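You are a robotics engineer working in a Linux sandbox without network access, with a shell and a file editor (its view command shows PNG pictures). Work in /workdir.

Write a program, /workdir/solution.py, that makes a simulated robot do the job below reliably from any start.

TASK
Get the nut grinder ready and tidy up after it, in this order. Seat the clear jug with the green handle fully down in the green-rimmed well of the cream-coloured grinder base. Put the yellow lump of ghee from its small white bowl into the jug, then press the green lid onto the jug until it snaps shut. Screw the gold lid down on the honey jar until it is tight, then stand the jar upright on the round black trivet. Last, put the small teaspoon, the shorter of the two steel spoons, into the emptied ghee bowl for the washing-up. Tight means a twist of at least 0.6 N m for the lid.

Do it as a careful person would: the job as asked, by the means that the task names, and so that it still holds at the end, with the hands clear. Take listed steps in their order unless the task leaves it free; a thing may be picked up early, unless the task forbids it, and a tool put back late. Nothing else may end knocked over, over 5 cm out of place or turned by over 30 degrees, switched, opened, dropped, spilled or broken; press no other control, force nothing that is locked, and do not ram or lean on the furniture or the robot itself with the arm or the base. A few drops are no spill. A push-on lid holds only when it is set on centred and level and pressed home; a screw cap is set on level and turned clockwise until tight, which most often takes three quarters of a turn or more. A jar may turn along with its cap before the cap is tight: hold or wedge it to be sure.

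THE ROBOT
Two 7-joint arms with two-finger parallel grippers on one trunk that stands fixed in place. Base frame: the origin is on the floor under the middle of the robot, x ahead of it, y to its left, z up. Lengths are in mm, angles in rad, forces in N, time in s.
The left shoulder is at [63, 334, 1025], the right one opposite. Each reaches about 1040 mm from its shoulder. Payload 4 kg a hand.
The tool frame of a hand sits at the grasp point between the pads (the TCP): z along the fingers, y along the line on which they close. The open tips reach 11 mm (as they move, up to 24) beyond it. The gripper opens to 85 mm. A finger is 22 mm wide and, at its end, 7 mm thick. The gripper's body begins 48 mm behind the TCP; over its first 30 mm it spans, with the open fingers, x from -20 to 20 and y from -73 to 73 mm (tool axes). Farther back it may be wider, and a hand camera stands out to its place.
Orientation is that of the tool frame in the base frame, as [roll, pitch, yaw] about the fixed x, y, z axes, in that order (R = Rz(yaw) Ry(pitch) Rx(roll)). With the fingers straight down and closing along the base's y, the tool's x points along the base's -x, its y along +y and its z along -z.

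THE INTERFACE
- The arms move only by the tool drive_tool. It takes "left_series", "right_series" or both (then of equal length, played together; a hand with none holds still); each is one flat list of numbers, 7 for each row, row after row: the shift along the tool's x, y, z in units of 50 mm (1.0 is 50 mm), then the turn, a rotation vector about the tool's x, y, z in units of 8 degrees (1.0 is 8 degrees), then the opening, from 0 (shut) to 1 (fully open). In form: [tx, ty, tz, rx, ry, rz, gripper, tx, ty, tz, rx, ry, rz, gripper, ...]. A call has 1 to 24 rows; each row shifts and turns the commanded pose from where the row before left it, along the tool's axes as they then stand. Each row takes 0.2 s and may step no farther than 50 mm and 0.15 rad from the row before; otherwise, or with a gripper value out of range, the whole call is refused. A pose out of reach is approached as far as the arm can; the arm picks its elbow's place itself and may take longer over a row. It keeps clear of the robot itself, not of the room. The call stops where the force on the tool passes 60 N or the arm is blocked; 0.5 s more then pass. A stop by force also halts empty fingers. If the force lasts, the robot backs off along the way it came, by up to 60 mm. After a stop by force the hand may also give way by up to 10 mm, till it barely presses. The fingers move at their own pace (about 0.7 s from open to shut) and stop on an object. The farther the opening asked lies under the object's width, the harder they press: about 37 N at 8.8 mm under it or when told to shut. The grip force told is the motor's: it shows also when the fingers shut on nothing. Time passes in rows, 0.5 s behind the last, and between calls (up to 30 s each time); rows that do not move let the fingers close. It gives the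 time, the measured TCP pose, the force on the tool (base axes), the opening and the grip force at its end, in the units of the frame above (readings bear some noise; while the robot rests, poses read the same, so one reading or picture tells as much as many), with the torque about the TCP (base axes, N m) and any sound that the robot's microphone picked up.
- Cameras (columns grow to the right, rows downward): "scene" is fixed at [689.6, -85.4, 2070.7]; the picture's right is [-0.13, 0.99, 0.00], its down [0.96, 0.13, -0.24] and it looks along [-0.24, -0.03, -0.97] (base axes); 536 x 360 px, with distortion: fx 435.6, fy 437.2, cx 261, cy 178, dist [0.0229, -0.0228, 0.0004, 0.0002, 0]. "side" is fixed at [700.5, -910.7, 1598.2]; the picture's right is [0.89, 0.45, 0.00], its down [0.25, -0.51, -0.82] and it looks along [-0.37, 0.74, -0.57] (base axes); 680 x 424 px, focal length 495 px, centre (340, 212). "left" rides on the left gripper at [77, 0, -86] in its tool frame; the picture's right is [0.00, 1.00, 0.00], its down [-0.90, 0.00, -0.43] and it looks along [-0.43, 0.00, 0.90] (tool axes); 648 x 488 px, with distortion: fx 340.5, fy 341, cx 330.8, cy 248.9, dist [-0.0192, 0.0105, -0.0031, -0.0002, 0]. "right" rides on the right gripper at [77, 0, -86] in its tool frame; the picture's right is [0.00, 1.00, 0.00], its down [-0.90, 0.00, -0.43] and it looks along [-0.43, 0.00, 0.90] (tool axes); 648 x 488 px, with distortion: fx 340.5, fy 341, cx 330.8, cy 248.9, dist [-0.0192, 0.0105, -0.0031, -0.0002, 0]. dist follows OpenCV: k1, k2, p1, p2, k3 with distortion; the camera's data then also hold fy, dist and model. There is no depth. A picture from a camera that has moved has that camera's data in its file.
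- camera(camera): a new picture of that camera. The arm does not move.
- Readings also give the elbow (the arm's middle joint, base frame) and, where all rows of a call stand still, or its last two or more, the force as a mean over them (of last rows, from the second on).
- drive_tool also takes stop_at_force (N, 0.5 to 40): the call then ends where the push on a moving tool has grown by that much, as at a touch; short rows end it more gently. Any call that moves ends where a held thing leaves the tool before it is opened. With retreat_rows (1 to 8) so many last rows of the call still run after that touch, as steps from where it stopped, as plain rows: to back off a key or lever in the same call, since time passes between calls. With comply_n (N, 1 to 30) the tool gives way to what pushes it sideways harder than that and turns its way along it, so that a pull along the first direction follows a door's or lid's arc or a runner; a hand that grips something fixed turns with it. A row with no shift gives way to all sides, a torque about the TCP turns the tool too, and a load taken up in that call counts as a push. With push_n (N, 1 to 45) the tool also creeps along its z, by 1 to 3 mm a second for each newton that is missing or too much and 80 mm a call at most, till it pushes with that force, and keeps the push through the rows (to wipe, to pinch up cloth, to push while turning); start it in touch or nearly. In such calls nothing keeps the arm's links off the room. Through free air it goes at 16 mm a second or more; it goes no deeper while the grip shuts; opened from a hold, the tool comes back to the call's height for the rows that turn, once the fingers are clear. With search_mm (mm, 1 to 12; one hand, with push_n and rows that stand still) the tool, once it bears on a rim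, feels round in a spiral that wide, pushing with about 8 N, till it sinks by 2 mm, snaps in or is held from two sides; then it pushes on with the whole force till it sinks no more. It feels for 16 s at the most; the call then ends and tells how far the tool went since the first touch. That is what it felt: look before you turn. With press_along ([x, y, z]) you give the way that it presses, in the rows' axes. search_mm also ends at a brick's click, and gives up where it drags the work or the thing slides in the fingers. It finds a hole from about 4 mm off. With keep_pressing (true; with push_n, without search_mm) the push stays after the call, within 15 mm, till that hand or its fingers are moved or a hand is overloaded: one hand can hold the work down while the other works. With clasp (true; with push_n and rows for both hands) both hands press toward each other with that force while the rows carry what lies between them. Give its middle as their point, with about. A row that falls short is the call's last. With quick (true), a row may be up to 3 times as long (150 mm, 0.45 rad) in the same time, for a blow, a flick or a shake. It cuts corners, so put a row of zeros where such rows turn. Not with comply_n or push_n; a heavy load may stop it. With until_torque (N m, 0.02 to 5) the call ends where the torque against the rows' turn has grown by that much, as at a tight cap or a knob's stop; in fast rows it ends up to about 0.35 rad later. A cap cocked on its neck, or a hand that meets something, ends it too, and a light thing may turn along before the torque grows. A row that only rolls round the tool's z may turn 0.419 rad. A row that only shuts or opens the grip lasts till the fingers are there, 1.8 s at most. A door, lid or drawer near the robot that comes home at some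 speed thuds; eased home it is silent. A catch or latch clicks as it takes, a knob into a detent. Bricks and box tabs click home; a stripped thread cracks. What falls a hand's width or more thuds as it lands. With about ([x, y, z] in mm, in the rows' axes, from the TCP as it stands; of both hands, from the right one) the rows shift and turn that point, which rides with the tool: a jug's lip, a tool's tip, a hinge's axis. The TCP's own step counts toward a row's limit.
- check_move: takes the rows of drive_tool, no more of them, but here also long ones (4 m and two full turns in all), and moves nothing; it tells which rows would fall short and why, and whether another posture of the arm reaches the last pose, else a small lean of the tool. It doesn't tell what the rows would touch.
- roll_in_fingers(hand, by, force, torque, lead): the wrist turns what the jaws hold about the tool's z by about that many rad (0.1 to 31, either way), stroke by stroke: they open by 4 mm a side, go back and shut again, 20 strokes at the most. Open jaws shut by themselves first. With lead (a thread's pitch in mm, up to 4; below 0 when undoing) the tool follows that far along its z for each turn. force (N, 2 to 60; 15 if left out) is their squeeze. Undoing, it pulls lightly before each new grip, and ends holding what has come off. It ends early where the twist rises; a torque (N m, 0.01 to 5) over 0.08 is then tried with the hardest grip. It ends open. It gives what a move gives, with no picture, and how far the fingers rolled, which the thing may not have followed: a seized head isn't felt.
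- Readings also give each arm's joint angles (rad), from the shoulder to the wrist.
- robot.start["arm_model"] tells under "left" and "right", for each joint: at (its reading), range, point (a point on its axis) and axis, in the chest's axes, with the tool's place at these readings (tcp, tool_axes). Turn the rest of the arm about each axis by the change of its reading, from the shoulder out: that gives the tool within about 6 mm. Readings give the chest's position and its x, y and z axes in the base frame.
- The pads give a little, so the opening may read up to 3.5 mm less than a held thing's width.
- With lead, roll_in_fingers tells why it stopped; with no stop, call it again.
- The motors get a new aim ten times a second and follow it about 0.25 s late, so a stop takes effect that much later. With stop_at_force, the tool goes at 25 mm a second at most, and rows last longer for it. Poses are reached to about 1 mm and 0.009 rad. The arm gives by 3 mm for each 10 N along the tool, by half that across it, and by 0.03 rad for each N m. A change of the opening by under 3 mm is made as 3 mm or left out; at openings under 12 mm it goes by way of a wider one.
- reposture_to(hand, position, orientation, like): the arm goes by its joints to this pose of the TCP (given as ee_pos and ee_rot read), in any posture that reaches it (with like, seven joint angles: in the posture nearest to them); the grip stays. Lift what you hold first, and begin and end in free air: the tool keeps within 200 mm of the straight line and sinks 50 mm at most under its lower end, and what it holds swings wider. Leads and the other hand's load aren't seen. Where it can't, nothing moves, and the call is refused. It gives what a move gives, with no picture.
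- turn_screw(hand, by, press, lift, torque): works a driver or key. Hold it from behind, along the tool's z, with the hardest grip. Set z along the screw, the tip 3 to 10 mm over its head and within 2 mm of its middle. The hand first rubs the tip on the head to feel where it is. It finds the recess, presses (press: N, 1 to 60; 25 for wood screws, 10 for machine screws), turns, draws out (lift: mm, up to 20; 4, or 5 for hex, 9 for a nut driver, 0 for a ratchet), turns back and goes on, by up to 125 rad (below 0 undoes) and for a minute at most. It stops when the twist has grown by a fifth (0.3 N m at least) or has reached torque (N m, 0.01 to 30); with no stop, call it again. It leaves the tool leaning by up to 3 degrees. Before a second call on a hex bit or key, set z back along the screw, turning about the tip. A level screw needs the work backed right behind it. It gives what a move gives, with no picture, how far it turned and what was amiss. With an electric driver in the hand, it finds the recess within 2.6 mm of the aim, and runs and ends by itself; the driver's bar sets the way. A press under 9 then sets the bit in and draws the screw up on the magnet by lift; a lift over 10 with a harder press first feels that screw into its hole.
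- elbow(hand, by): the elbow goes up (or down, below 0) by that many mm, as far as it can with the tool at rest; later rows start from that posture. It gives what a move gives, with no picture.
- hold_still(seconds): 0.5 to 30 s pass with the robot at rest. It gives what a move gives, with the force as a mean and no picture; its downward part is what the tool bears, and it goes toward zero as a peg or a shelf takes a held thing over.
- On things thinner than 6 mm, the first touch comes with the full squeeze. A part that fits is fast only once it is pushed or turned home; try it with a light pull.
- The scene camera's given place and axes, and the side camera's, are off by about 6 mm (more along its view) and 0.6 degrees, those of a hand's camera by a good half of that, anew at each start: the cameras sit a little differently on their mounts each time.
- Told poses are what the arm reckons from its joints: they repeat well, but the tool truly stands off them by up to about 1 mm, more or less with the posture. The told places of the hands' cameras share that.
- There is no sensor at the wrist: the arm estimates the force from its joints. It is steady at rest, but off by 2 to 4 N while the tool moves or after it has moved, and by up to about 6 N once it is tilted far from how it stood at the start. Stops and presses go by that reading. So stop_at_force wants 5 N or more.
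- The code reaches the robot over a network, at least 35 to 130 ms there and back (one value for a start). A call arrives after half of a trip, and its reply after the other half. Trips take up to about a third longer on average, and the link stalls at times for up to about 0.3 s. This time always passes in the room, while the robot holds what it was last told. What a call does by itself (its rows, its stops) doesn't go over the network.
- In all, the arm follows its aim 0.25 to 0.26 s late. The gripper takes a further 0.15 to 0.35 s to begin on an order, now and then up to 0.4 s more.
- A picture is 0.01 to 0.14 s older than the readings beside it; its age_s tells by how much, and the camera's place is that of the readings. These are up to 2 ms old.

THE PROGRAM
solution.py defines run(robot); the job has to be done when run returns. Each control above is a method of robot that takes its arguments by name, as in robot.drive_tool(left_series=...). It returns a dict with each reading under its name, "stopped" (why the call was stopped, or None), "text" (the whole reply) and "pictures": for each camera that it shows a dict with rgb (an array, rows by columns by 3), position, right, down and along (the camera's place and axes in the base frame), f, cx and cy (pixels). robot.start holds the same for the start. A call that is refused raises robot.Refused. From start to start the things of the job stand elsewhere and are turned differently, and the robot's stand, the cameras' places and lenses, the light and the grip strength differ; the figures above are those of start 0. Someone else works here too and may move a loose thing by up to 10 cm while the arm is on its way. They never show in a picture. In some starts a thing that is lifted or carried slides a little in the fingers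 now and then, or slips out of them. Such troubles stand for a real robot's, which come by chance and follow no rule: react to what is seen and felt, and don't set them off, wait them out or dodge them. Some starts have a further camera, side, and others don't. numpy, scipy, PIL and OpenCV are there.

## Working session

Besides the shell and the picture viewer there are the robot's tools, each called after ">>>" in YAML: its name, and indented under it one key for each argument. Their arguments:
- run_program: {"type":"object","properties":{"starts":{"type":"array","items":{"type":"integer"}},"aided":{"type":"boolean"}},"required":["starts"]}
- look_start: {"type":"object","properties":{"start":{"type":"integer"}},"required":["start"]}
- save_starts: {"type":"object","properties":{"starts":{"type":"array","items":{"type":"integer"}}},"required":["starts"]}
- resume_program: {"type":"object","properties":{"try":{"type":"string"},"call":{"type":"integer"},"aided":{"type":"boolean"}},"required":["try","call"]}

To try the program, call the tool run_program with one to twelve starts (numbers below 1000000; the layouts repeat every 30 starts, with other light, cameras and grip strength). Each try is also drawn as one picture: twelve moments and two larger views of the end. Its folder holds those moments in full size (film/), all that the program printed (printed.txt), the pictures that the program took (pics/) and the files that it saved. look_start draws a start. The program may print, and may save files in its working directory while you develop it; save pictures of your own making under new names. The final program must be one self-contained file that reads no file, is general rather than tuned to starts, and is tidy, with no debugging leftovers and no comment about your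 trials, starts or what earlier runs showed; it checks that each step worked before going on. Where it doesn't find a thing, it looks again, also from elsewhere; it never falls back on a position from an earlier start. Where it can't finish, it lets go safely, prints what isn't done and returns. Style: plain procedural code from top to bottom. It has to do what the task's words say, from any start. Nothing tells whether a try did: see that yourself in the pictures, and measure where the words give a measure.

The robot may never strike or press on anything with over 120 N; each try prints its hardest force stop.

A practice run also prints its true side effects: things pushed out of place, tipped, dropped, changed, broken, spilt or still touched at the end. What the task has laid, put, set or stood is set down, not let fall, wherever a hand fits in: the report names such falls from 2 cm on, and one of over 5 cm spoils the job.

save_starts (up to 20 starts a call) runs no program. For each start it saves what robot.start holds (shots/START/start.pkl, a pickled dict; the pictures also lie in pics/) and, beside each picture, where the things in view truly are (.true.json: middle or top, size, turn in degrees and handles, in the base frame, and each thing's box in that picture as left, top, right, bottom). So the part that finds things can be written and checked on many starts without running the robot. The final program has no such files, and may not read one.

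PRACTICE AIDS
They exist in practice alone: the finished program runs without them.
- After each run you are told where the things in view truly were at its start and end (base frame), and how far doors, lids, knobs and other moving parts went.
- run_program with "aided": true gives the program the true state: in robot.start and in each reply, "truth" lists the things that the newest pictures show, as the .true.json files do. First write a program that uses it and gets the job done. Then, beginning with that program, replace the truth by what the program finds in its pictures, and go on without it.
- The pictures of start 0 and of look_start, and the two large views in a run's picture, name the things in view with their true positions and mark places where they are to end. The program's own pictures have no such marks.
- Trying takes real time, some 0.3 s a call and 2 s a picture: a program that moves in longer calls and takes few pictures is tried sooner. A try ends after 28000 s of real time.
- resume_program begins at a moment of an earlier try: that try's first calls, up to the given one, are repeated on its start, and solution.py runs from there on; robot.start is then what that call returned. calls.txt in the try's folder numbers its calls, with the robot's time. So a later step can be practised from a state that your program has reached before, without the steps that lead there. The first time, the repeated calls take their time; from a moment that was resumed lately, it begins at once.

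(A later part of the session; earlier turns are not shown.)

View /workdir/runs/044_start353/film.png

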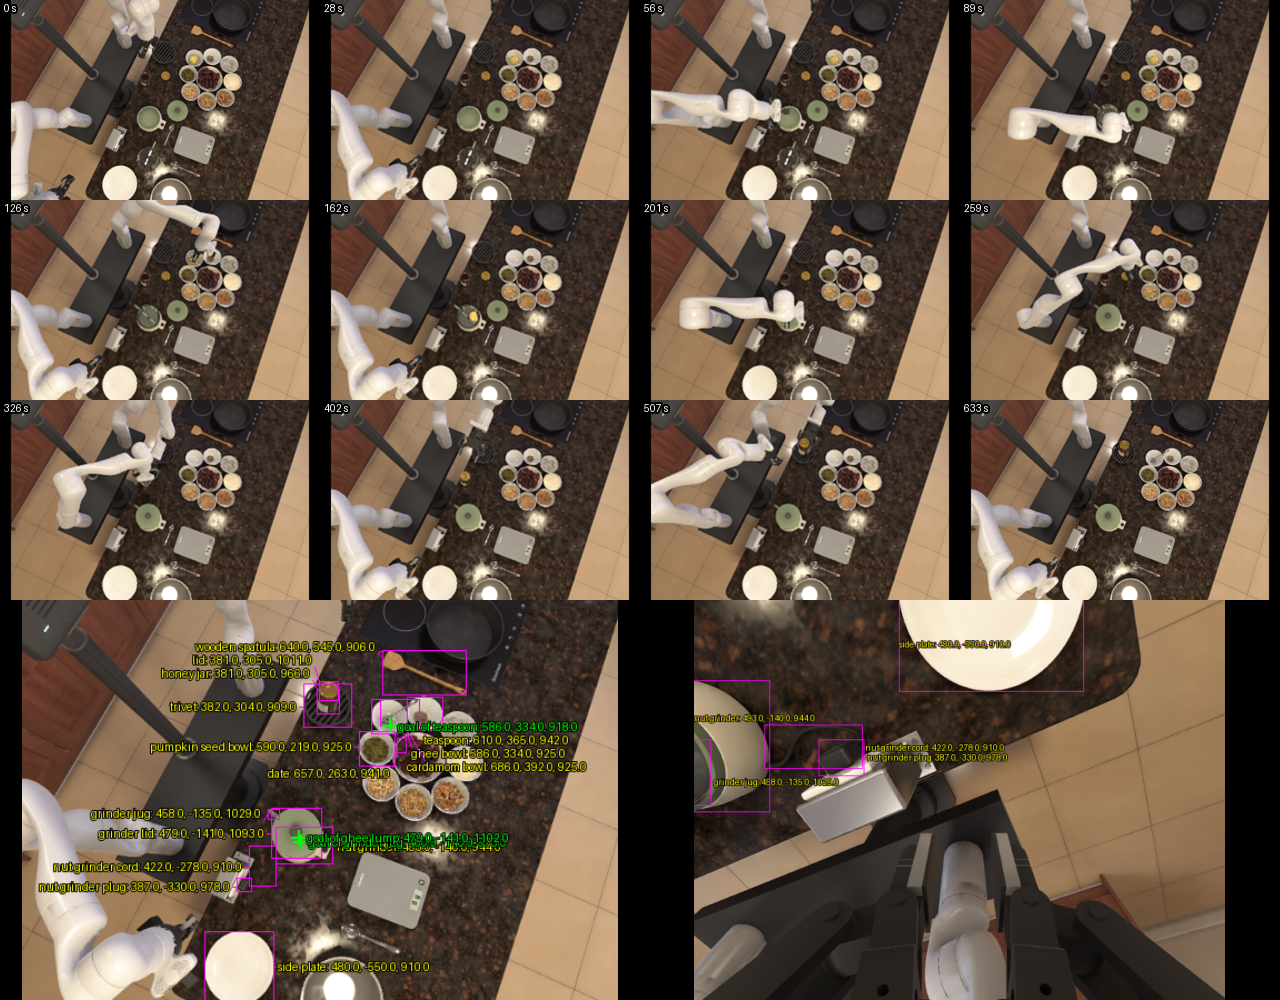

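```bash
cd /workdir; ls runs; wc -l dev/final.py; cat dev/final.py | sed -n 1,420p
```

```text
032_start122
032_start126
032_start127
032_start129
032_start134
032_start136
032_start137
032_start138
032_start142
032_start143
035_start145
035_start146
035_start148
035_start149
035_start155
035_start161
035_start171
035_start173
035_start176
035_start180
036_start126
037_start142
038_start212
038_start216
038_start217
038_start218
038_start223
038_start225
038_start228
038_start229
038_start230
038_start232
038_start234
038_start237
044_start218
044_start229
044_start302
044_start304
044_start307
044_start324
044_start343
044_start353
044_start360
044_start363
1294 dev/final.py
"""Gets the nut grinder ready and tidies up after it.

Lengths are in mm and angles in degrees unless said otherwise. Things are found with the hand cameras, by fitting
their known outlines and colours to the pictures. Each step first looks whether its work is done and acts only if it
is not, so running a step again both checks and mends it.
"""
import cv2
import numpy as np
from numpy.linalg import norm
from scipy.optimize import least_squares
from scipy.spatial.transform import Rotation

TABLE = 900.0                       # height of the counter
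HIGH = TABLE + 265                  # a hand travels over everything at this height
JAR_CARRY = TABLE + 86              # the hand carries the jar at this height
EYE = TABLE + 380                   # a hand camera looks down from this height
FAR = 980.0                         # a hand seeks nothing farther than this from its shoulder
COUNTER = (np.array([560.0, 0.0]), np.array([330.0, 660.0]))    # middle and half size of the part that is searched
SHOULDER = {"left": np.array([60.0, 330.0, 1025.0]), "right": np.array([60.0, -330.0, 1025.0])}
PARKED = {"left": np.array([350.0, 460.0, 1200.0]), "right": np.array([350.0, -460.0, 1200.0])}
OTHER = {"left": "right", "right": "left"}
CAMERA = np.array([77.0, 0.0, -86.0])                           # in the tool's frame
DOWNWARD = np.diag([1.0, -1.0, -1.0])
UP = np.array([0.0, 0.0, 1.0])
STONE = np.array([60.0, 47.0, 37.5])                            # the counter's middling colour in plain light
TIGHT = 0.9                         # N m: the twist asked for, and a margin for the reading

# The feet of things that stand on others, as heights over the counter.
IN_WELL, ON_JUG, ON_JAR, ON_TRIVET = 74, 175, 87, 18

# rings: (height, radius) of round edges. patches: (height, inner radius, outer radius, colour, weight).
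# feet: the heights at which the thing may stand. sure: the least score for a view from straight above.
# close: the least score and the greatest offset for a half hidden view from close by.
THINGS = {
    "well": dict(rings=[(87, 66.7), (87, 61.3)],
                 patches=[(87, 0, 14, "green", 0.5), (87, 45, 64, "green", 0.5), (87, 71, 76, "green", -0.5)],
                 feet=[0], sure=1.4),
    "jug": dict(rings=[(110, 62.5), (110, 59.8)], patches=[],
                feet=[0, IN_WELL, IN_WELL + 7, IN_WELL + 14], sure=0.68, close=(0.15, 6)),
    "ghee": dict(rings=[], patches=[(28, 0, 19, "yellow", 0.6), (28, 0, 28, "yellow", 0.6), (28, 36, 46, "yellow", -1),
                                    (28, 0, 19, "bright", 0.6)], feet=[0], sure=1.15, close=(0.8, 12)),
    "green lid": dict(rings=[(11.5, 66.6), (34, 16.7)], patches=[(11, 35, 63, "green", 0.7), (35, 0, 13, "green", -0.7)],
                      feet=[0, ON_JUG, ON_JUG + 5, ON_JUG + 10], sure=0.95, close=(0.7, 4)),
    "gold lid": dict(rings=[(13, 28.8), (13, 13.8)], patches=[(13, 18, 28, "gold", 0.7), (13, 35, 42, "gold", -0.7)],
                     feet=[0, ON_TRIVET, ON_JAR, ON_JAR + ON_TRIVET], sure=0.95, close=(0.6, 3.5)),
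    "jar": dict(rings=[(96, 25.5), (96, 23.5), (60, 35.5)], patches=[(55, 0, 18, "red", 0.25), (55, 42, 52, "red", -0.25)],
                feet=[0]),
    "honey": dict(rings=[(85, 21.7)], patches=[(85, 0, 21, "red", 0.7), (85, 23, 27, "red", -0.7)],
                  feet=[0], sure=0.9, close=(0.7, 4)),
    "trivet": dict(rings=[(17, 79.6), (17, 71.6)], patches=[(17, 73, 78, "grey", 0.3)], feet=[0], sure=0.75),
    "bowl": dict(rings=[(49.5, 58.2)], patches=[(49, 46, 55, "white", 0.3), (15, 0, 20, "white", 0.7)], feet=[0], sure=1.4),
    "teaspoon": dict(feet=[0], sure=0.95, close=(0.5, 5)),
}
# Half the teaspoon's width along its length, from the end of its handle to its tip.
SPOON = np.array([[-69.5, -68, -64, -50, -20, 0, 20, 24, 27, 32, 38, 46, 54, 61, 67, 70],
                  [0, 3, 4.5, 4.5, 3.5, 2.7, 2.4, 3.2, 8, 11.7, 13.7, 14.6, 13.3, 10.5, 6, 0]]).T
LONG_SPOON = 1.35                   # the other spoon's size, as a multiple of the teaspoon's

S = {}                              # the robot, its latest readings and all that has been found out


class Setback(Exception):
    """Something was not as it should be, and the step has to begin again."""


class Slipped(Setback):
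    """The fingers no longer feel what they held."""


# ------------------------------------------------------------------------------------------------------- geometry

def rotvec(v):
    return Rotation.from_rotvec(np.asarray(v, float)).as_matrix()


def about_z(degrees):
    return rotvec(np.radians(degrees) * UP)


def turn_between(R0, R1):
    return Rotation.from_matrix(R1 @ R0.T).as_rotvec()


def wrap(degrees):
    return (degrees + 180.0) % 360.0 - 180.0


def unit(degrees):
    return np.stack([np.cos(np.radians(degrees)), np.sin(np.radians(degrees))], -1)


def angle(v):
    return np.degrees(np.arctan2(v[1], v[0]))


def at(xy, z):
    xy = np.asarray(xy, float)[..., :2]
    return np.concatenate([xy, np.full(xy.shape[:-1] + (1,), z, float)], -1)


def grid(centre, half, step):
    nx, ny = np.round(np.broadcast_to(half, 2) / step)
    return centre + step * np.stack(np.meshgrid(np.arange(-nx, nx + 1), np.arange(-ny, ny + 1), indexing="ij"), -1)


# ------------------------------------------------------------------------------------------------------- pictures

def above(x, limit, soft):
    return np.clip((x - limit) / soft + 0.5, 0.0, 1.0)


def blur(image, sigma):
    return cv2.GaussianBlur(image, (0, 0), sigma)


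def hues(rgb):
    """How far each pixel leans to green, and how far from blue to red, whatever its brightness."""
    r, g, b = cv2.split(blur(rgb, 1.0) + 4)
    return np.log(g * g / (r * b)), np.log(r / b)


def balanced(view):
    """The view's picture without its camera's colour cast. What is burnt out stays white."""
    return np.minimum(view["rgb"] * view["gain"], 255 * view["gain"].min()).astype(np.float32)


def colour_maps(view):
    """For each colour that tells things apart, how much of it each pixel has, from 0 to 1."""
    rgb = balanced(view)
    r, g, b = cv2.split(blur(rgb, 1.0) + 4)
    tint, warmth = hues(rgb)
    yellow = above(tint - np.maximum(0.27, 0.47 * warmth), 0, 0.08) * above(warmth, 0.37, 0.1) * above(r - b, 58, 20)
    burnt_out = above(np.minimum(r, g), 242 * view["gain"].min(), 12) * above(blur(yellow, 9), 0.1, 0.08)
    return {"yellow": np.maximum(yellow, burnt_out),
            "bright": above(g, 145, 50),
            "green": above(tint, 0.22, 0.08) * above(-warmth, -0.52, 0.12) * above(g, 55, 20),
            "gold": above(tint, 0.3, 0.15) * above(warmth, 0.7, 0.2) * above(g, 55, 30),
            "white": above(-abs(tint - 0.05), -0.17, 0.08) * above(-warmth, -0.42, 0.15) * above(g, 95, 40),
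            "grey": above(-abs(tint), -0.12, 0.08) * above(-warmth, -0.3, 0.15) * above(-g, -150, 60),
            "steel": above(-abs(tint), -0.17, 0.1) * above(-warmth, -0.36, 0.2) * above(b, 62, 40),
            "red": above(-tint, 0.2, 0.2),
            "streaked": above(abs(np.log(g / blur(g, 3))), 0.07, 0.02)}


def layer_of(view, name):
    """The logarithm of a view's picture, its edges or a colour map, with NaN where the fingers hide the room."""
    if name not in view["layers"]:
        if name == "log":
            layer = np.log(view["rgb"] * view["gain"] + 12)
        elif name == "edges":
            layer = edge_layers(blur(layer_of(view, "log"), 1.0), 0.12)
        else:
            layer = colour_maps(view)[name]
        view["layers"][name] = layer.astype(np.float32)
        view["layers"][name][view["hidden"]] = np.nan
    return view["layers"][name]


def make_view(picture, tool, opening, seat, gain):
    """A hand camera's picture with the camera's data, and with the pixels that the fingers hide."""
    u, _, vt = np.linalg.svd(np.array([picture["right"], picture["down"], picture["along"]], float))
    view = reseated({"told": (np.array(picture["position"], float), u @ vt), "tool": tool,
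                     "f": np.array([picture["f"], picture.get("fy", picture["f"])], float),
                     "c": np.array([picture["cx"], picture["cy"]], float),
                     "dist": np.array(picture.get("dist", np.zeros(5)), float),
                     "rgb": np.asarray(picture["rgb"], np.uint8), "gain": gain, "layers": {}}, seat)
    rows, columns, _ = view["rgb"].shape
    sight = rays(view, np.stack(np.meshgrid(np.arange(columns), np.arange(rows)), -1)) @ tool[1]
    eye = (view["at"] - tool[0]) @ tool[1]
    hidden = np.zeros((rows, columns), bool)
    for x in (13, -13):
        _, y, z = np.moveaxis(eye + sight * ((x - eye[0]) / np.minimum(sight[..., :1], -1e-3)), -1, 0)
        out = abs(y) - opening / 2
        hidden |= (z < 27 - opening / 7) & (out > -2.5) & (out < 15 + 1.5 * np.maximum(10 - z, 0))
    return {**view, "hidden": hidden | (z < -32)}


def reseated(view, seat):
    """The view with its camera shifted and turned by the error of its mount."""
    position, axes = view["told"]
    return {**view, "at": position + seat[:3] @ axes, "axes": rotvec(seat[3:]) @ axes}


def distort(n, d):
    x, y = n[..., 0], n[..., 1]
    r2 = np.minimum(x * x + y * y, 2.5)
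    k = 1 + r2 * (d[0] + r2 * (d[1] + r2 * d[4]))
    return np.stack([x * k + 2 * d[2] * x * y + d[3] * (r2 + 2 * x * x),
                     y * k + d[2] * (r2 + 2 * y * y) + 2 * d[3] * x * y], -1)


def project(view, points):
    q = (points - view["at"]) @ view["axes"].T
    return distort(np.clip(q[..., :2] / np.maximum(q[..., 2:], 1e-3), -5, 5), view["dist"]) * view["f"] + view["c"]


def rays(view, pixels):
    n = seen = (pixels - view["c"]) / view["f"]
    for _ in range(3):
        n = n + seen - distort(n, view["dist"])
    return at(n, 1.0) @ view["axes"]


def on_plane(view, sight, point, normal):
    return view["at"] + sight * ((point - view["at"]) @ normal / (sight @ normal))[..., None]


def sample(view, layer, points):
    """A layer of the view at a 2-D array of points in the room; NaN where they are not seen."""
    pixels = project(view, points).astype(np.float32)
    return cv2.remap(layer_of(view, layer), pixels[..., 0], pixels[..., 1], cv2.INTER_LINEAR, borderValue=(np.nan,) * 4)


def area_of(view, layer, centre, radius, height):
    """How many square mm of a level disc have a colour."""
    cells = grid(centre, radius, 1.0)
    return np.nansum(sample(view, layer, at(cells, TABLE + height))[norm(cells - centre, axis=-1) < radius])


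def peak(score):
    """Row and column of the best score, to a fraction of a cell."""
    i, j = np.unravel_index(score[1:-1, 1:-1].argmax(), np.array(score.shape) - 2)
    near = score[i:i + 3, j:j + 3]
    slope = np.array([near[2, 1] - near[0, 1], near[1, 2] - near[1, 0]]) / 2
    bow = 2 * near[1, 1] - np.array([near[2, 1] + near[0, 1], near[1, 2] + near[1, 0]])
    return np.array([i, j]) + 1 + np.clip(slope / np.maximum(bow, 1e-9), -1, 1)


def find_gain(views, centre):
    """The factors for red, green and blue with which a camera shows the stone counter in its own colour."""
    tones = np.concatenate([sample(view, "log", at(grid(centre, 220, 4.0), TABLE)).reshape(-1, 3) for view in views])
    tones = tones[np.isfinite(tones[:, 0])]
    dark = tones.max(1) < np.percentile(tones.max(1), 30) + 0.55
    return STONE / (np.exp(np.median(tones[dark], 0)) - 12)


def stone_matches(views, centre, reach):
    """Rows of two views' numbers and the pixels at which they show the same spot of the stone counter."""
    points = at(grid(centre, 330, 1.0), TABLE)
    stone = []
    for view in views:
        tone = sample(view, "log", points)
        dark = cv2.blur((tone.max(-1) < np.log(160)).astype(np.float32), (49, 49)) > 0.995
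        brown = cv2.blur(np.nan_to_num(tone[..., 0] - tone[..., 2]), (37, 37)) > 0.08
        red = np.nan_to_num(tone[..., 0], nan=4.0)
        stone.append((blur(red, 1.2) - blur(red, 6), dark & brown))
    found = []
    wide = 18 + reach
    for a, (first, bare_a) in enumerate(stone):
        for b, (second, bare_b) in enumerate(stone[:a]):
            for i, j in 40 + 24 * np.argwhere((bare_a & bare_b)[40:-40:24, 40:-40:24]):
                score = cv2.matchTemplate(second[i - wide:i + wide + 1, j - wide:j + wide + 1],
                                          first[i - 18:i + 19, j - 18:j + 19], cv2.TM_CCOEFF_NORMED)
                if score[1:-1, 1:-1].max() >= max(0.7, score.max()):
                    there = points[i, j] + at(peak(score) - reach, 0)
                    found.append([a, b, *project(views[a], points[i, j]), *project(views[b], there)])
    return np.array(found).reshape(-1, 6)


def seat_misfit(seat, views, pairs, spread):
    gap = np.zeros((len(pairs), 3))
    for k, view in enumerate(reseated(view, seat) for view in views):
        first, second = pairs[:, 0] == k, pairs[:, 1] == k
        gap[first] += on_plane(view, rays(view, pairs[first, 2:4]), TABLE * UP, UP)
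        gap[second] -= on_plane(view, rays(view, pairs[second, 4:6]), TABLE * UP, UP)
    return np.concatenate([gap[:, :2].ravel(), 0.7 * seat / spread])


def find_seat(views, centre):
    """The error of a hand camera's mount: the one with which its views agree about the counter."""
    spread = np.array([2.5, 2.5, 3.5, 0.005, 0.005, 0.005])
    seat = np.zeros(6)
    for reach in (18, 4):
        pairs = stone_matches([reseated(view, seat) for view in views], centre, reach)
        seat = least_squares(seat_misfit, seat, args=(views, pairs, spread), loss="soft_l1", f_scale=0.7,
                             x_scale=spread).x
    return seat


# ------------------------------------------------------------------------------------------------- finding things

def edge_layers(image, faint):
    """Cosine and sine of twice the direction across the edges, fading where they are faint, and a layer of ones."""
    down, right = (cv2.Sobel(image, -1, *order) / 8 for order in ((0, 1), (1, 0)))
    strength = (down ** 2 + right ** 2).sum(-1) + faint ** 2
    return np.dstack([(down ** 2 - right ** 2).sum(-1), 2 * (down * right).sum(-1), strength]) / strength[..., None]


def edge_field(views, points, step):
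    """The edge layers at a level grid of points, summed over the views."""
    total = 0
    for view in views:
        pixels_per_step = step * view["f"][0] / norm(points - view["at"], axis=-1)
        total += np.nan_to_num(edge_layers(sample(view, "log", points), 0.1 * np.minimum(pixels_per_step, 1.0)))
    return total.astype(np.float32)


def colour_field(views, points, colour):
    """A colour at the points, summed over the views, and the count of views that see each."""
    values = (sample(view, colour, points) for view in views)
    return sum(np.dstack([np.nan_to_num(value), np.isfinite(value)]) for value in values)


def gather(field, kernels):
    """Mean of a field under its kernels. Its last layer counts the views; what is little seen counts little."""
    sums = [cv2.filter2D(field[..., k], -1, kernel.astype(np.float32), borderType=cv2.BORDER_CONSTANT)
            for k, kernel in enumerate(kernels)]
    return sum(sums[:-1]) / np.maximum(sums[-1], 0.35 * sums[-1] + 0.45 * kernels[-1].sum())


def round_score(views, name, cells, step, foot):
    """How well a round thing fits the views, for each cell as its middle."""
    rings = THINGS[name]["rings"]
    score = 0
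    for height in sorted({h for h, _ in rings}):
        radii = [r for h, r in rings if h == height]
        offset = grid(np.zeros(2), max(radii) + 2 * step, step)
        band = sum(np.maximum(1 - abs(norm(offset, axis=-1) - r) / step, 0) for r in radii)
        twice = 2 * np.arctan2(offset[..., 1], offset[..., 0])
        field = edge_field(views, at(cells, TABLE + foot + height), step)
        score += gather(field, [band * np.cos(twice), band * np.sin(twice), band]) * len(radii) / len(rings)
    for height, inner, outer, colour, weight in THINGS[name]["patches"]:
        radius = norm(grid(np.zeros(2), outer, step), axis=-1)
        band = (radius >= inner) & (radius <= outer)
        score += weight * gather(colour_field(views, at(cells, TABLE + foot + height), colour), [band, band])
    return score


def handle_of(views, centre, radius, height, colour):
    """Direction of a handle that stands out beyond a radius round a place, and how plainly it shows."""
    points = at(centre + unit(np.arange(360))[:, None] * (radius + np.arange(0, 24, 2))[:, None], TABLE + height)
    coloured, seen = colour_field(views, points, colour).sum(1).T
    bar = sum(np.roll(coloured / np.maximum(seen, 6), k) for k in range(-3, 4)) / 7
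    score = bar - np.maximum(np.roll(bar, 12), np.roll(bar, -12))
    return float(score.argmax()), score.max()


def spoon_kernels(turn, step, size):
    """Kernels for a spoon with its head along turn: three for its outline, and two for its contrast."""
    outline = size * np.concatenate([SPOON, SPOON[-2:0:-1] * [1, -1]]) @ np.array([unit(turn), unit(turn + 90)])
    n = int(80 * size / step)
    body = cv2.fillPoly(np.zeros((6 * n + 3, 6 * n + 3), np.uint8),
                        [np.round(3 * outline[:, ::-1] / step + 3 * n + 1).astype(np.int32)], 1)
    depth = cv2.distanceTransform(body, cv2.DIST_L2, 5) - cv2.distanceTransform(1 - body, cv2.DIST_L2, 5)
    depth = blur(depth, 2)[1::3, 1::3] * step / 3
    twice = 2 * np.arctan2(*np.gradient(depth)[::-1])
    edge = np.maximum(1 - abs(depth) / step, 0)
    inside, beside = (part / part.sum() for part in (depth > 0.5, abs(depth + 6) < 2.5))
    lone_edge = edge - 0.7 * edge.sum() * beside
    return [lone_edge * np.cos(twice), lone_edge * np.sin(twice), edge], [inside - beside, inside]


def spoon_score(views, cells, step, turns, size=1.0):
    """How well a spoon fits the views, for each cell as its middle, and with which of the turns."""
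    points = at(cells, TABLE + 11 * size)
    edges, steel = edge_field(views, points, step), colour_field(views, points, "steel")
    best, best_turn = np.full(cells.shape[:2], -9.0), np.zeros(cells.shape[:2])
    for turn in turns:
        outline, contrast = spoon_kernels(turn, step, size)
        score = gather(edges, outline) + 0.6 * gather(steel, contrast)
        best_turn[score > best] = turn
        best = np.maximum(best, score)
    return best, best_turn


def refine(views, guess, half):
    """The fit of a thing within a few mm of a guess. A fit holds name, xy, foot, turn and score."""
    name, foot, turn = guess["name"], guess["foot"], guess["turn"]
    cells = grid(guess["xy"], half + 84, 0.7)
    inner = (slice(120, -120),) * 2
    if name == "teaspoon":
        score, turns = (layer[inner] for layer in spoon_score(views, cells, 0.7, turn + np.arange(-3, 4)))
        turn = turns.flat[score.argmax()]
    else:
        score = round_score(views, name, cells, 0.7, foot)[inner]
    xy, score = cells[inner][0, 0] + 0.7 * peak(score), score.max()
    if name == "jug":
        turn, plain = handle_of(views, xy, 68, foot + 93, "green")
        score += 0.5 * plain
    return {"name": name, "xy": xy, "foot": foot, "turn": turn, "score": score}


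def is_lookalike(views, fit):
    """Whether a fit of the ghee is in truth the gold lid or a wooden tool, or one of the teaspoon the long spoon."""
    if fit["name"] == "ghee":
        return (refine(views, {**fit, "name": "gold lid"}, 8)["score"] > 1.1
                or handle_of(views, fit["xy"], 48, 28, "yellow")[1] > 0.45)
    if fit["name"] == "teaspoon":
        longer, _ = spoon_score(views, grid(fit["xy"], 135, 1.0), 1.0, fit["turn"] + np.arange(-4, 5, 2), LONG_SPOON)
        return longer[110:-110, 110:-110].max() > fit["score"]
    return False


def ranked_fits(views, name, centre, half, count):
    """Up to count fits of a thing within half of centre along x and y, the best first."""
    step = 1.5 if name == "teaspoon" else 2.0
    cells = grid(centre, half + 84, step)
    guesses = []
    for foot in THINGS[name]["feet"]:
        if name == "teaspoon":
            score, turns = spoon_score(views, cells, step, np.arange(0, 360, 4))
        else:
            score, turns = round_score(views, name, cells, step, foot), np.zeros(cells.shape[:2])
        score[(abs(cells - centre) > half).any(-1)] = -9
        tops = np.flatnonzero(score == cv2.dilate(score, np.ones((15, 15))))
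        for k in tops[np.argsort(-score.flat[tops])[:25]]:
            xy = cells.reshape(-1, 2)[k]
            handle = 0.5 * handle_of(views, xy, 68, foot + 93, "green")[1] if name == "jug" else 0
            guesses.append({"name": name, "xy": xy, "foot": foot, "turn": turns.flat[k], "score": score.flat[k] + handle})
    fits = [refine(views, guess, 5) for guess in sorted(guesses, key=lambda guess: -guess["score"])[:count]]
    return (fit for fit in sorted(fits, key=lambda fit: -fit["score"]) if not is_lookalike(views, fit))


def best_fit(views, name, centre, half):
    nothing = {"name": name, "xy": np.array(centre), "foot": 0, "turn": 0, "score": 0.0}
    return next(ranked_fits(views, name, centre, half, 4), nothing)


def edge_match(view, points, along, tries):
    """How well the view's edges run along a held thing's lines, for each try of three shifts and a tilt."""
```

```bash
cd /workdir; sed -n 420,860p dev/final.py
```

```text
    """How well the view's edges run along a held thing's lines, for each try of three shifts and a tilt."""
    p, R = view["tool"]
    turns = (R @ rotvec(np.radians(tries[:, 3:]) * [0, 1, 0])).transpose(0, 2, 1)
    places = p + (tries[:, :3] @ R.T)[:, None] + points @ turns
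    tangent = project(view, places + 0.2 * along @ turns) - project(view, places)
    twice = 2 * np.arctan2(-tangent[..., 1], tangent[..., 0])
    edges = sample(view, "edges", places)
    return edges[..., 0] * np.cos(twice) + edges[..., 1] * np.sin(twice)


def held_jug(view, foot, axes):
    """The middle of the held jug's foot and its axes in the tool's frame, from those that it was taken with.

    It may have slid along the fingers or turned about their closing line since.
    """
    rings = [(h, r, unit(np.linspace(0, 360, int(30 + 1.5 * r), endpoint=False)))
             for h, r in THINGS["jug"]["rings"] + [(28, 6), (3, 56.5)]]
    points = foot + np.concatenate([at(r * spokes, h) for h, r, spokes in rings]) @ axes.T
    along = np.concatenate([at(spokes[:, ::-1] * [-1, 1], 0) for _, _, spokes in rings]) @ axes.T
    best = np.zeros(4)
    for spans in ([4, 1, 16, 15], [1.5, 1, 2, 3], [0.5, 0.5, 0.6, 1]):
        steps = [span * np.linspace(-1, 1, n) for span, n in zip(spans, (7, 3, 21, 21))]
        tries = best + np.stack(np.meshgrid(*steps), -1).reshape(-1, 4)
        match = np.concatenate([edge_match(view, points, along, batch) for batch in np.array_split(tries, 21)])
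        seen = np.isfinite(match).sum(1)
        score = np.nansum(match, 1) / np.maximum(seen, seen.mean() + 1)
        best = tries[score.argmax()]
    if score.max() < 0.28:
        raise Setback("the jug does not sit in the fingers as it should")
    tilt = rotvec([0, np.radians(best[3]), 0])
    return best[:3] + tilt @ foot, tilt @ axes


def outline_misfit(change, view, sight, foot, axes, rings):
    up = rotvec([*change[3:], 0]) @ axes[:, 2]
    middles = [(foot + change[:3] + height * up, radius) for height, radius in rings]
    return np.min([norm(on_plane(view, sight, middle, up) - middle, axis=1) - radius for middle, radius in middles], 0)


def fit_outline(view, sight, foot, axes, rings, scale):
    """The foot and axes of a round thing whose outline lies on lines of sight, and how many of those agree."""
    fit = least_squares(outline_misfit, np.zeros(5), args=(view, sight, foot, axes, rings), loss="cauchy",
                        f_scale=scale, x_scale=[1, 1, 1, 0.02, 0.02])
    return foot + fit.x[:3], rotvec([*fit.x[3:], 0]) @ axes, (abs(fit.fun) < 1).sum()


def held_green_lid(view, foot, axes):
    """The middle of the held green lid's foot and its axes in the tool's frame, from those that it was taken with."""
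    height, radius = rim = THINGS["green lid"]["rings"][0]
    p, R = view["tool"]
    foot, axes = p + R @ foot, R @ axes
    rows = np.arange(180)
    for reach in (18, 6, 3):
        spokes = at(unit(2.0 * rows), 0)[:, None] @ axes.T
        points = foot + height * axes[:, 2] + spokes * np.arange(radius - reach, radius + reach, 0.25)[:, None]
        tone = cv2.GaussianBlur(np.exp(sample(view, "log", points)), (7, 3), 1.2)
        slope = np.nan_to_num(norm(np.gradient(tone, axis=1), axis=-1))
        edge = slope.argmax(1)
        good = (sample(view, "green", points - 2.5 * spokes)[rows, edge] > 0.5) & (slope[rows, edge] > 2)
        if good.sum() < 40:
            raise Setback("the green lid does not sit in the fingers as it should")
        foot, axes, _ = fit_outline(view, points[rows, edge][good] - view["at"], foot, axes, [rim], reach / 10)
    return R.T @ (foot - p), R.T @ axes


def held_gold_lid(view, foot, axes):
    """The middle of the held gold lid's foot and its axes in the tool's frame, from those that it was taken with."""
    tint, warmth = hues(balanced(view))
    outlines, _ = cv2.findContours(((tint > 0.33) & (warmth > 0.55)).astype(np.uint8), cv2.RETR_EXTERNAL,
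                                   cv2.CHAIN_APPROX_NONE)
    p, R = view["tool"]
    foot, axes, agreeing = p + R @ foot, R @ axes, 0
    for scale in (3, 0.4) if outlines else ():
        sight = rays(view, max(outlines, key=cv2.contourArea)[:, 0])
        foot, axes, agreeing = fit_outline(view, sight, foot, axes, [(0, 29), (10, 29.1), (13, 28.3)], scale)
    if agreeing < 200 or norm(foot - p) > 70:
        raise Setback("the gold lid does not sit in the fingers as it should")
    return R.T @ (foot - p), R.T @ axes


# --------------------------------------------------------------------------------------------------------- moving

def note(reply):
    """Keeps the readings and the sounds of a reply."""
    S.update({key: value for key, value in reply.items() if key.startswith(("left_", "right_"))})
    S["heard"] += "".join(line for line in reply.get("text", "").splitlines() if line.startswith("heard"))
    return reply


def pose(hand):
    return np.array(S[hand + "_ee_pos"], float), Rotation.from_euler("xyz", S[hand + "_ee_rot"]).as_matrix()


def outward(hand, p):
    return angle(p[:2] - SHOULDER[hand][:2])


def orient(heading, lean=(0.0, 0.0)):
    """The tool's axes with its camera toward heading, and its fingers swung from straight down by the vector lean."""
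    return rotvec(np.radians([lean[1], -lean[0], 0.0])) @ about_z(heading) @ DOWNWARD


def heading_and_lean(R):
    level = norm(R[:2, 2])
    lean = np.degrees(np.arctan2(level, -R[2, 2])) * R[:2, 2] / max(level, 1e-9)
    return angle(orient(0, lean).T @ R[:, 0] * [1, -1, -1]), lean


def wrist_of(p, R):
    return p - 309.5 * R[:, 2]


def reaches(hand, p, R):
    return norm(wrist_of(p, R) - SHOULDER[hand]) < 715


def within_reach(hand, p, R):
    """The tool's axes, leaning outward as far as the arm needs it to get to p."""
    heading, lean = heading_and_lean(R)
    for extra in range(60):
        R = orient(heading, lean + extra * unit(outward(hand, p)))
        if reaches(hand, p, R):
            break
    return R


def rows_to(hand, p1, R1, step, turn):
    """Rows from the commanded pose to another, turning the way round that the wrist allows."""
    p0, R0 = p, R = S["aim"][hand]
    (heading0, lean0), (heading1, lean1) = heading_and_lean(R0), heading_and_lean(R1)
    out0, out1 = outward(hand, p0), outward(hand, p1)
    swing = wrap(heading1 - out1) - wrap(heading0 - out0) + wrap(out1 - out0)
    count = max(1, int(np.ceil(max(norm(p1 - p0) / step, (abs(swing) + norm(lean1 - lean0)) / turn))))
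    rows = []
    for share in np.arange(1, count + 1) / count:
        q, Q = p0 + share * (p1 - p0), orient(heading0 + share * swing, lean0 + share * (lean1 - lean0))
        rows.append([*(R.T @ (q - p) / 50), *(R.T @ turn_between(R, Q) / np.radians(8)), S["opening"][hand] / 85])
        p, R = q, Q
    return rows


def drive(hand, rows, **options):
    for first in range(0, len(rows), 24):
        series = [float(x) for row in rows[first:first + 24] for x in row]
        reply = note(S["robot"].drive_tool(**{hand + "_series": series}, **options))
        if reply["stopped"]:
            S["aim"] = {each: pose(each) for each in SHOULDER}
            break
    return reply


def move(hand, p, R=None, step=45.0, turn=8.05, touch=None):
    """Moves the tool to a pose. With touch (N) it ends at a contact, and tells whether there was one."""
    p0, R0 = S["aim"][hand]
    R = R0 if R is None else R
    force = np.array(S[hand + "_force"])
    reply = drive(hand, rows_to(hand, p, R, step, turn), **({"stop_at_force": touch} if touch else {}))
    p1, R1 = pose(hand)
    stopped = reply["stopped"]
    if stopped and touch and "row's line" in stopped:
        way = (p - p0) / norm(p - p0)
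        S["aim"][hand] = (p0 + way * ((p1 - p0) @ way), R)
        return True
    if stopped:
        raise (Slipped if "left the tool" in stopped else Setback)(stopped)
    gap, twist = norm(p1 - p), turn_between(R, R1)
    if "out of reach" in reply["text"] and (gap > 8 or norm(twist) > 0.1):
        S["aim"][hand] = (p1, R1)
        raise Setback(f"the {hand} arm fell short")
    # In free air the readings keep the reckoning of the commanded pose from drifting.
    if norm(p - p0) > 40 and (gap > 2.5 or norm(twist) > 0.02):
        S["aim"][hand] = (p1, R1)
        if gap > 40 or norm(S[hand + "_force"] - force) > 15:
            raise Setback(f"the {hand} hand met something")
        return move(hand, p, R, step, turn, touch)
    trust = 0.25 if gap < 2 and norm(S[hand + "_force"]) < 3 else 0.0
    S["aim"][hand] = (p + trust * (p1 - p), rotvec(trust * twist) @ R)
    return False


def resync(hand):
    """Takes a free hand's pose as the commanded one, if the reckoning has strayed from it."""
    if norm(pose(hand)[0] - S["aim"][hand][0]) > 2:
        S["aim"][hand] = pose(hand)


def shift(hand, by, **options):
    return move(hand, S["aim"][hand][0] + by, **options)


def grip(hand, opening):
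    S["opening"][hand] = opening
    drive(hand, [[0, 0, 0, 0, 0, 0, opening / 85]])


def rise(hand, z=HIGH, step=45.0):
    p, R = S["aim"][hand]
    if p[2] < z - 3:
        move(hand, at(p, z), within_reach(hand, at(p, z), R), step)


def travel(hand, p, R, z=HIGH, step=45.0):
    """Goes up to the height z, across, and warily down to a pose. Tells whether it got there without a touch."""
    if norm((p - S["aim"][hand][0])[:2]) > 12:
        rise(hand, z, step)
        if p[2] < z - 3:
            move(hand, at(p, z), within_reach(hand, at(p, z), R), step)
    return not move(hand, p, R, 20, touch=12)


def side_heading(xy):
    """The heading at which the left hand holds a thing from the side with its arm well bent."""
    far = norm(xy[:2] - SHOULDER["left"][:2])
    return outward("left", xy) - np.degrees(np.arccos(np.clip((far ** 2 + 291 ** 2 - 305 ** 2) / (2 * far * 291), -1, 1)))


def from_side(heading):
    return orient(heading, 70 * unit(heading))


def is_sideways(hand):
    return hand == "left" and S["left_joint angles"][5] < 0


def take_posture(hand, p, R, elbow, wrist):
    """Goes to a pose by the arm's joints, with the elbow up, and with it and the wrist bent by about so many rad."""
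    out = np.radians(outward(hand, wrist_of(p, R)))
    like = [float(out if hand == "right" else -out), 0, 0, elbow, 0, wrist, 0]
    for _ in range(6):
        try:
            note(S["robot"].reposture_to(hand=hand, position=p.tolist(), like=like,
                                         orientation=Rotation.from_matrix(R).as_euler("xyz").tolist()))
        except S["robot"].Refused:
            continue
        if norm(pose(hand)[0] - p) < 3:
            S["aim"][hand] = (p, R)
            return
        S["aim"][hand] = pose(hand)
    raise Setback(f"the {hand} arm did not get into its posture")


def sideways_poses():
    """Two poses that lead the left hand from working downward to working sideways: pointing out, then turned in."""
    R = orient(25, 85 * unit(25))
    return [(SHOULDER["left"] + at(300 * unit(25), 200) + 309.5 * R[:, 2], R),
            (PARKED["left"], from_side(side_heading(PARKED["left"])))]


def turn_sideways():
    pointing_out, turned_in = sideways_poses()
    park("left")
    take_posture("left", *pointing_out, 2.1, -0.7)
    move("left", *turned_in)


def park(hand):
    """Takes the hand out to its side, and leaves the arm in its plain posture."""
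    p = PARKED[hand]
    R = orient(outward(hand, p))
    rise(hand)
    if is_sideways(hand):
        for waypoint in reversed(sideways_poses()):
            move(hand, *waypoint)
    elif norm(S["aim"][hand][0] - p) > 5:
        move(hand, p, R)
    if is_sideways(hand) or abs(S[hand + "_joint angles"][2]) > 0.6:
        take_posture(hand, p, R, 1.3, 1.7)


# -------------------------------------------------------------------------------------------------------- looking

def take_view(hand):
    picture = note(S["robot"].camera(camera=hand))["pictures"][hand]
    return make_view(picture, pose(hand), S[hand + "_grip_width"], *S["camera"].get(hand, (np.zeros(6), np.ones(3))))


def view_from(hand, xy, R):
    rise(hand)
    if hand not in S["taken"]:
        S["opening"][hand] = 85
    move(hand, at(xy, EYE) - R @ CAMERA, R)
    return take_view(hand)


def look(hand, xy, spin=0.0, lean=None):
    """A view from straight above a place, or from as near to that as the arm reaches."""
    out = outward(hand, xy)
    if lean is None:
        lean = np.clip((norm(xy - SHOULDER[hand][:2]) - 240) / 7, 0, 12 if hand in S["taken"] else 20)
    for back in range(0, 300, 3):
        eye, R = xy - back * unit(out), orient(out + spin, (lean + back / 6) * unit(out))
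        if reaches(hand, at(eye, EYE) - R @ CAMERA, R):
            break
    return view_from(hand, eye, R)


def survey():
    """Looks over the whole counter with both hands. The first time, it also finds their cameras' errors."""
    S["survey"] = []
    for hand, side in (("right", -1), ("left", 1)):
        park(OTHER[hand])
        views = [look(hand, np.array([x, side * y]), side * spin, lean) for x, y, spin, lean in
                 [(480, 420, 0, 15), (640, 290, 0, 20), (540, 210, 75, 12),
                  (540, 30, 0, 30), (420, 60, 0, 15), (430, 230, -75, 12)]]
        if hand not in S["camera"]:
            centre = np.array([520.0, side * 200.0])
            gain = find_gain(views, centre)
            views = [{**view, "gain": gain, "layers": {}} for view in views]
            S["camera"][hand] = (find_seat(views, centre), gain)
        S["survey"] += [{**reseated(view, S["camera"][hand][0]), "layers": {}} for view in views]


def likely_places(hand, name):
    """Where the latest survey shows a thing. Bowls are alike, so the ghee's is sought only near its last place."""
    region = (S["place"]["bowl"], 110) if name == "bowl" else COUNTER
    views = [{**view, "layers": {}} for view in S["survey"]]
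    places = []
    for fit in ranked_fits(views, "jar" if name == "honey" else name, *region, 10):
        if norm(fit["xy"] - SHOULDER[hand][:2]) < FAR and all(norm(fit["xy"] - xy) > 70 for xy in places):
            places.append(fit["xy"])
    return places[:4]


def follow(hand, name, xy):
    """The fit of a thing at or near a place as seen from straight above, with that view; or None."""
    sure = THINGS[name]["sure"]
    for _ in range(3):
        view = look(hand, xy)
        fit = best_fit([view], name, xy, 110)
        gap, xy = norm(fit["xy"] - xy), fit["xy"]
        if gap < 15 or norm(xy - SHOULDER[hand][:2]) > FAR:
            break
    score = fit["score"] if gap < 15 else 0
    if score > 0.6 * sure and (score < sure or fit["foot"] > 0):
        # A second view, from a little aside, gets round a glare and tells for sure how high the thing stands.
        shift(hand, at(-70 * unit(outward(hand, xy)), 0))
        aside = take_view(hand)
        fit = best_fit([view, aside], name, xy, 15)
        score = max(score, refine([aside], fit, 3)["score"])
    if score < sure:
        return None
    S["place"][name] = fit["xy"]
    return {**fit, "view": view}


def locate(hand, name):
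    """The fit of a thing, for which the whole counter is looked over again if it is not where it last was."""
    for again in (False, True):
        if again:
            survey()
        park(OTHER[hand])
        for xy in [S["place"][name]] if name in S["place"] and not again else likely_places(hand, name):
            fit = follow(hand, name, xy)
            if fit:
                return fit
    raise Setback(f"the {name} is not to be seen")


def confirm(hand, fit):
    """Makes sure that a thing is still where it was found."""
    least, offset = THINGS[fit["name"]]["close"]
    now = refine([take_view(hand)], fit, 7)
    if now["score"] < least or norm(now["xy"] - fit["xy"]) > offset:
        raise Setback(f"the {fit['name']} is no longer where it was")


def watch(hand, name, heading):
    """The place of a thing over which the other hand stands, checked by a slanted look along heading."""
    xy = S["place"][name]
    view = view_from(hand, xy - 190 * unit(heading), orient(heading, 35 * unit(heading)))
    if refine([view], {"name": name, "xy": xy, "foot": 0, "turn": 0}, 4)["score"] < 0.6 * THINGS[name]["sure"]:
        fit = best_fit([view], name, xy, 110)
        if fit["score"] > 0.7 * THINGS[name]["sure"]:
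            S["place"][name] = fit["xy"]
    return S["place"][name]


# ------------------------------------------------------------------------------------------------------- handling

def clearance(p, R, opening):
    """How far the hand keeps from the tall things that are known."""
    parts = [(x, side * y, z) for side in (1, -1) for x, y, z in
             [(11, opening / 2 + 13, 10), (-11, opening / 2 + 13, 10), (20, opening / 2 + 34, -40),
              (-20, opening / 2 + 34, -40), (-55, 16, -83), (96, 14, -84), (82, 45, -137)]]
    body = 46 * unit(np.arange(0, 360, 45))
    points = p + np.concatenate([parts, at(body, -80), at(body, -170)]) @ R.T
    return min(np.maximum(norm(points[:, :2] - xy, axis=1) - radius, points[:, 2] - TABLE - top).min()
               for xy, radius, top in S["tall"].values())


def best_grasp(options, opening):
    """Of options (cost, p, R, ...), the cheapest that keeps clear of tall things and has not been barred before."""
    costs = []
    for cost, p, R, *_ in options:
        barred = sum(norm(p - q) < 25 and norm(turn_between(R, Q)) < 0.3 for q, Q in S["barred"])
        costs.append(cost + 20 * max(0, 12 - clearance(p, R, opening)) + 200 * barred)
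    return options[int(np.argmin(costs))][1:]


def upright_grasp(hand, p, opening):
    """The tool's axes for taking a round thing at p from above."""
    options = [(abs(spin), p, within_reach(hand, p + 55 * UP, orient(outward(hand, p) + spin)))
               for spin in range(-135, 136, 15)]
    return best_grasp(options, opening)[1]


def reach_down(hand, fit, p, R, opening, slack):
    """Lowers the open fingers round a thing. They may touch down up to slack before the pose."""
    S["opening"][hand] = opening
    if not travel(hand, p + 55 * UP, R):
        raise Setback(f"something is in the way of the {hand} hand")
    confirm(hand, fit)
    if move(hand, p, step=5, touch=6):
        if pose(hand)[0][2] > p[2] + slack:
            S["barred"].append((p, R))
            raise Setback(f"something bars the way to the {fit['name']}")
        shift(hand, UP)
    confirm(hand, fit)


def remember_grasp(hand, carry):
    """Notes how to put back what the hand is about to take: the pose, the opening and the height to carry it at."""
    S["taken"][hand] = (*S["aim"][hand], S["opening"][hand], carry)


def take(hand, fit, width, carry=HIGH):
    """Shuts the fingers on a thing of a known width. Gives the middle of its foot and its axes in the tool's frame."""
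    remember_grasp(hand, carry)
    grip(hand, 0)
    if not width[0] < S[hand + "_grip_width"] < width[1]:
        raise Setback(f"the fingers missed the {fit['name']}")
    p, R = pose(hand)
    return R.T @ (at(fit["xy"], TABLE + fit["foot"]) - p), R.T


def release(hand, opening):
    S["taken"].pop(hand, None)
    grip(hand, opening)


def withdraw(hand):
```

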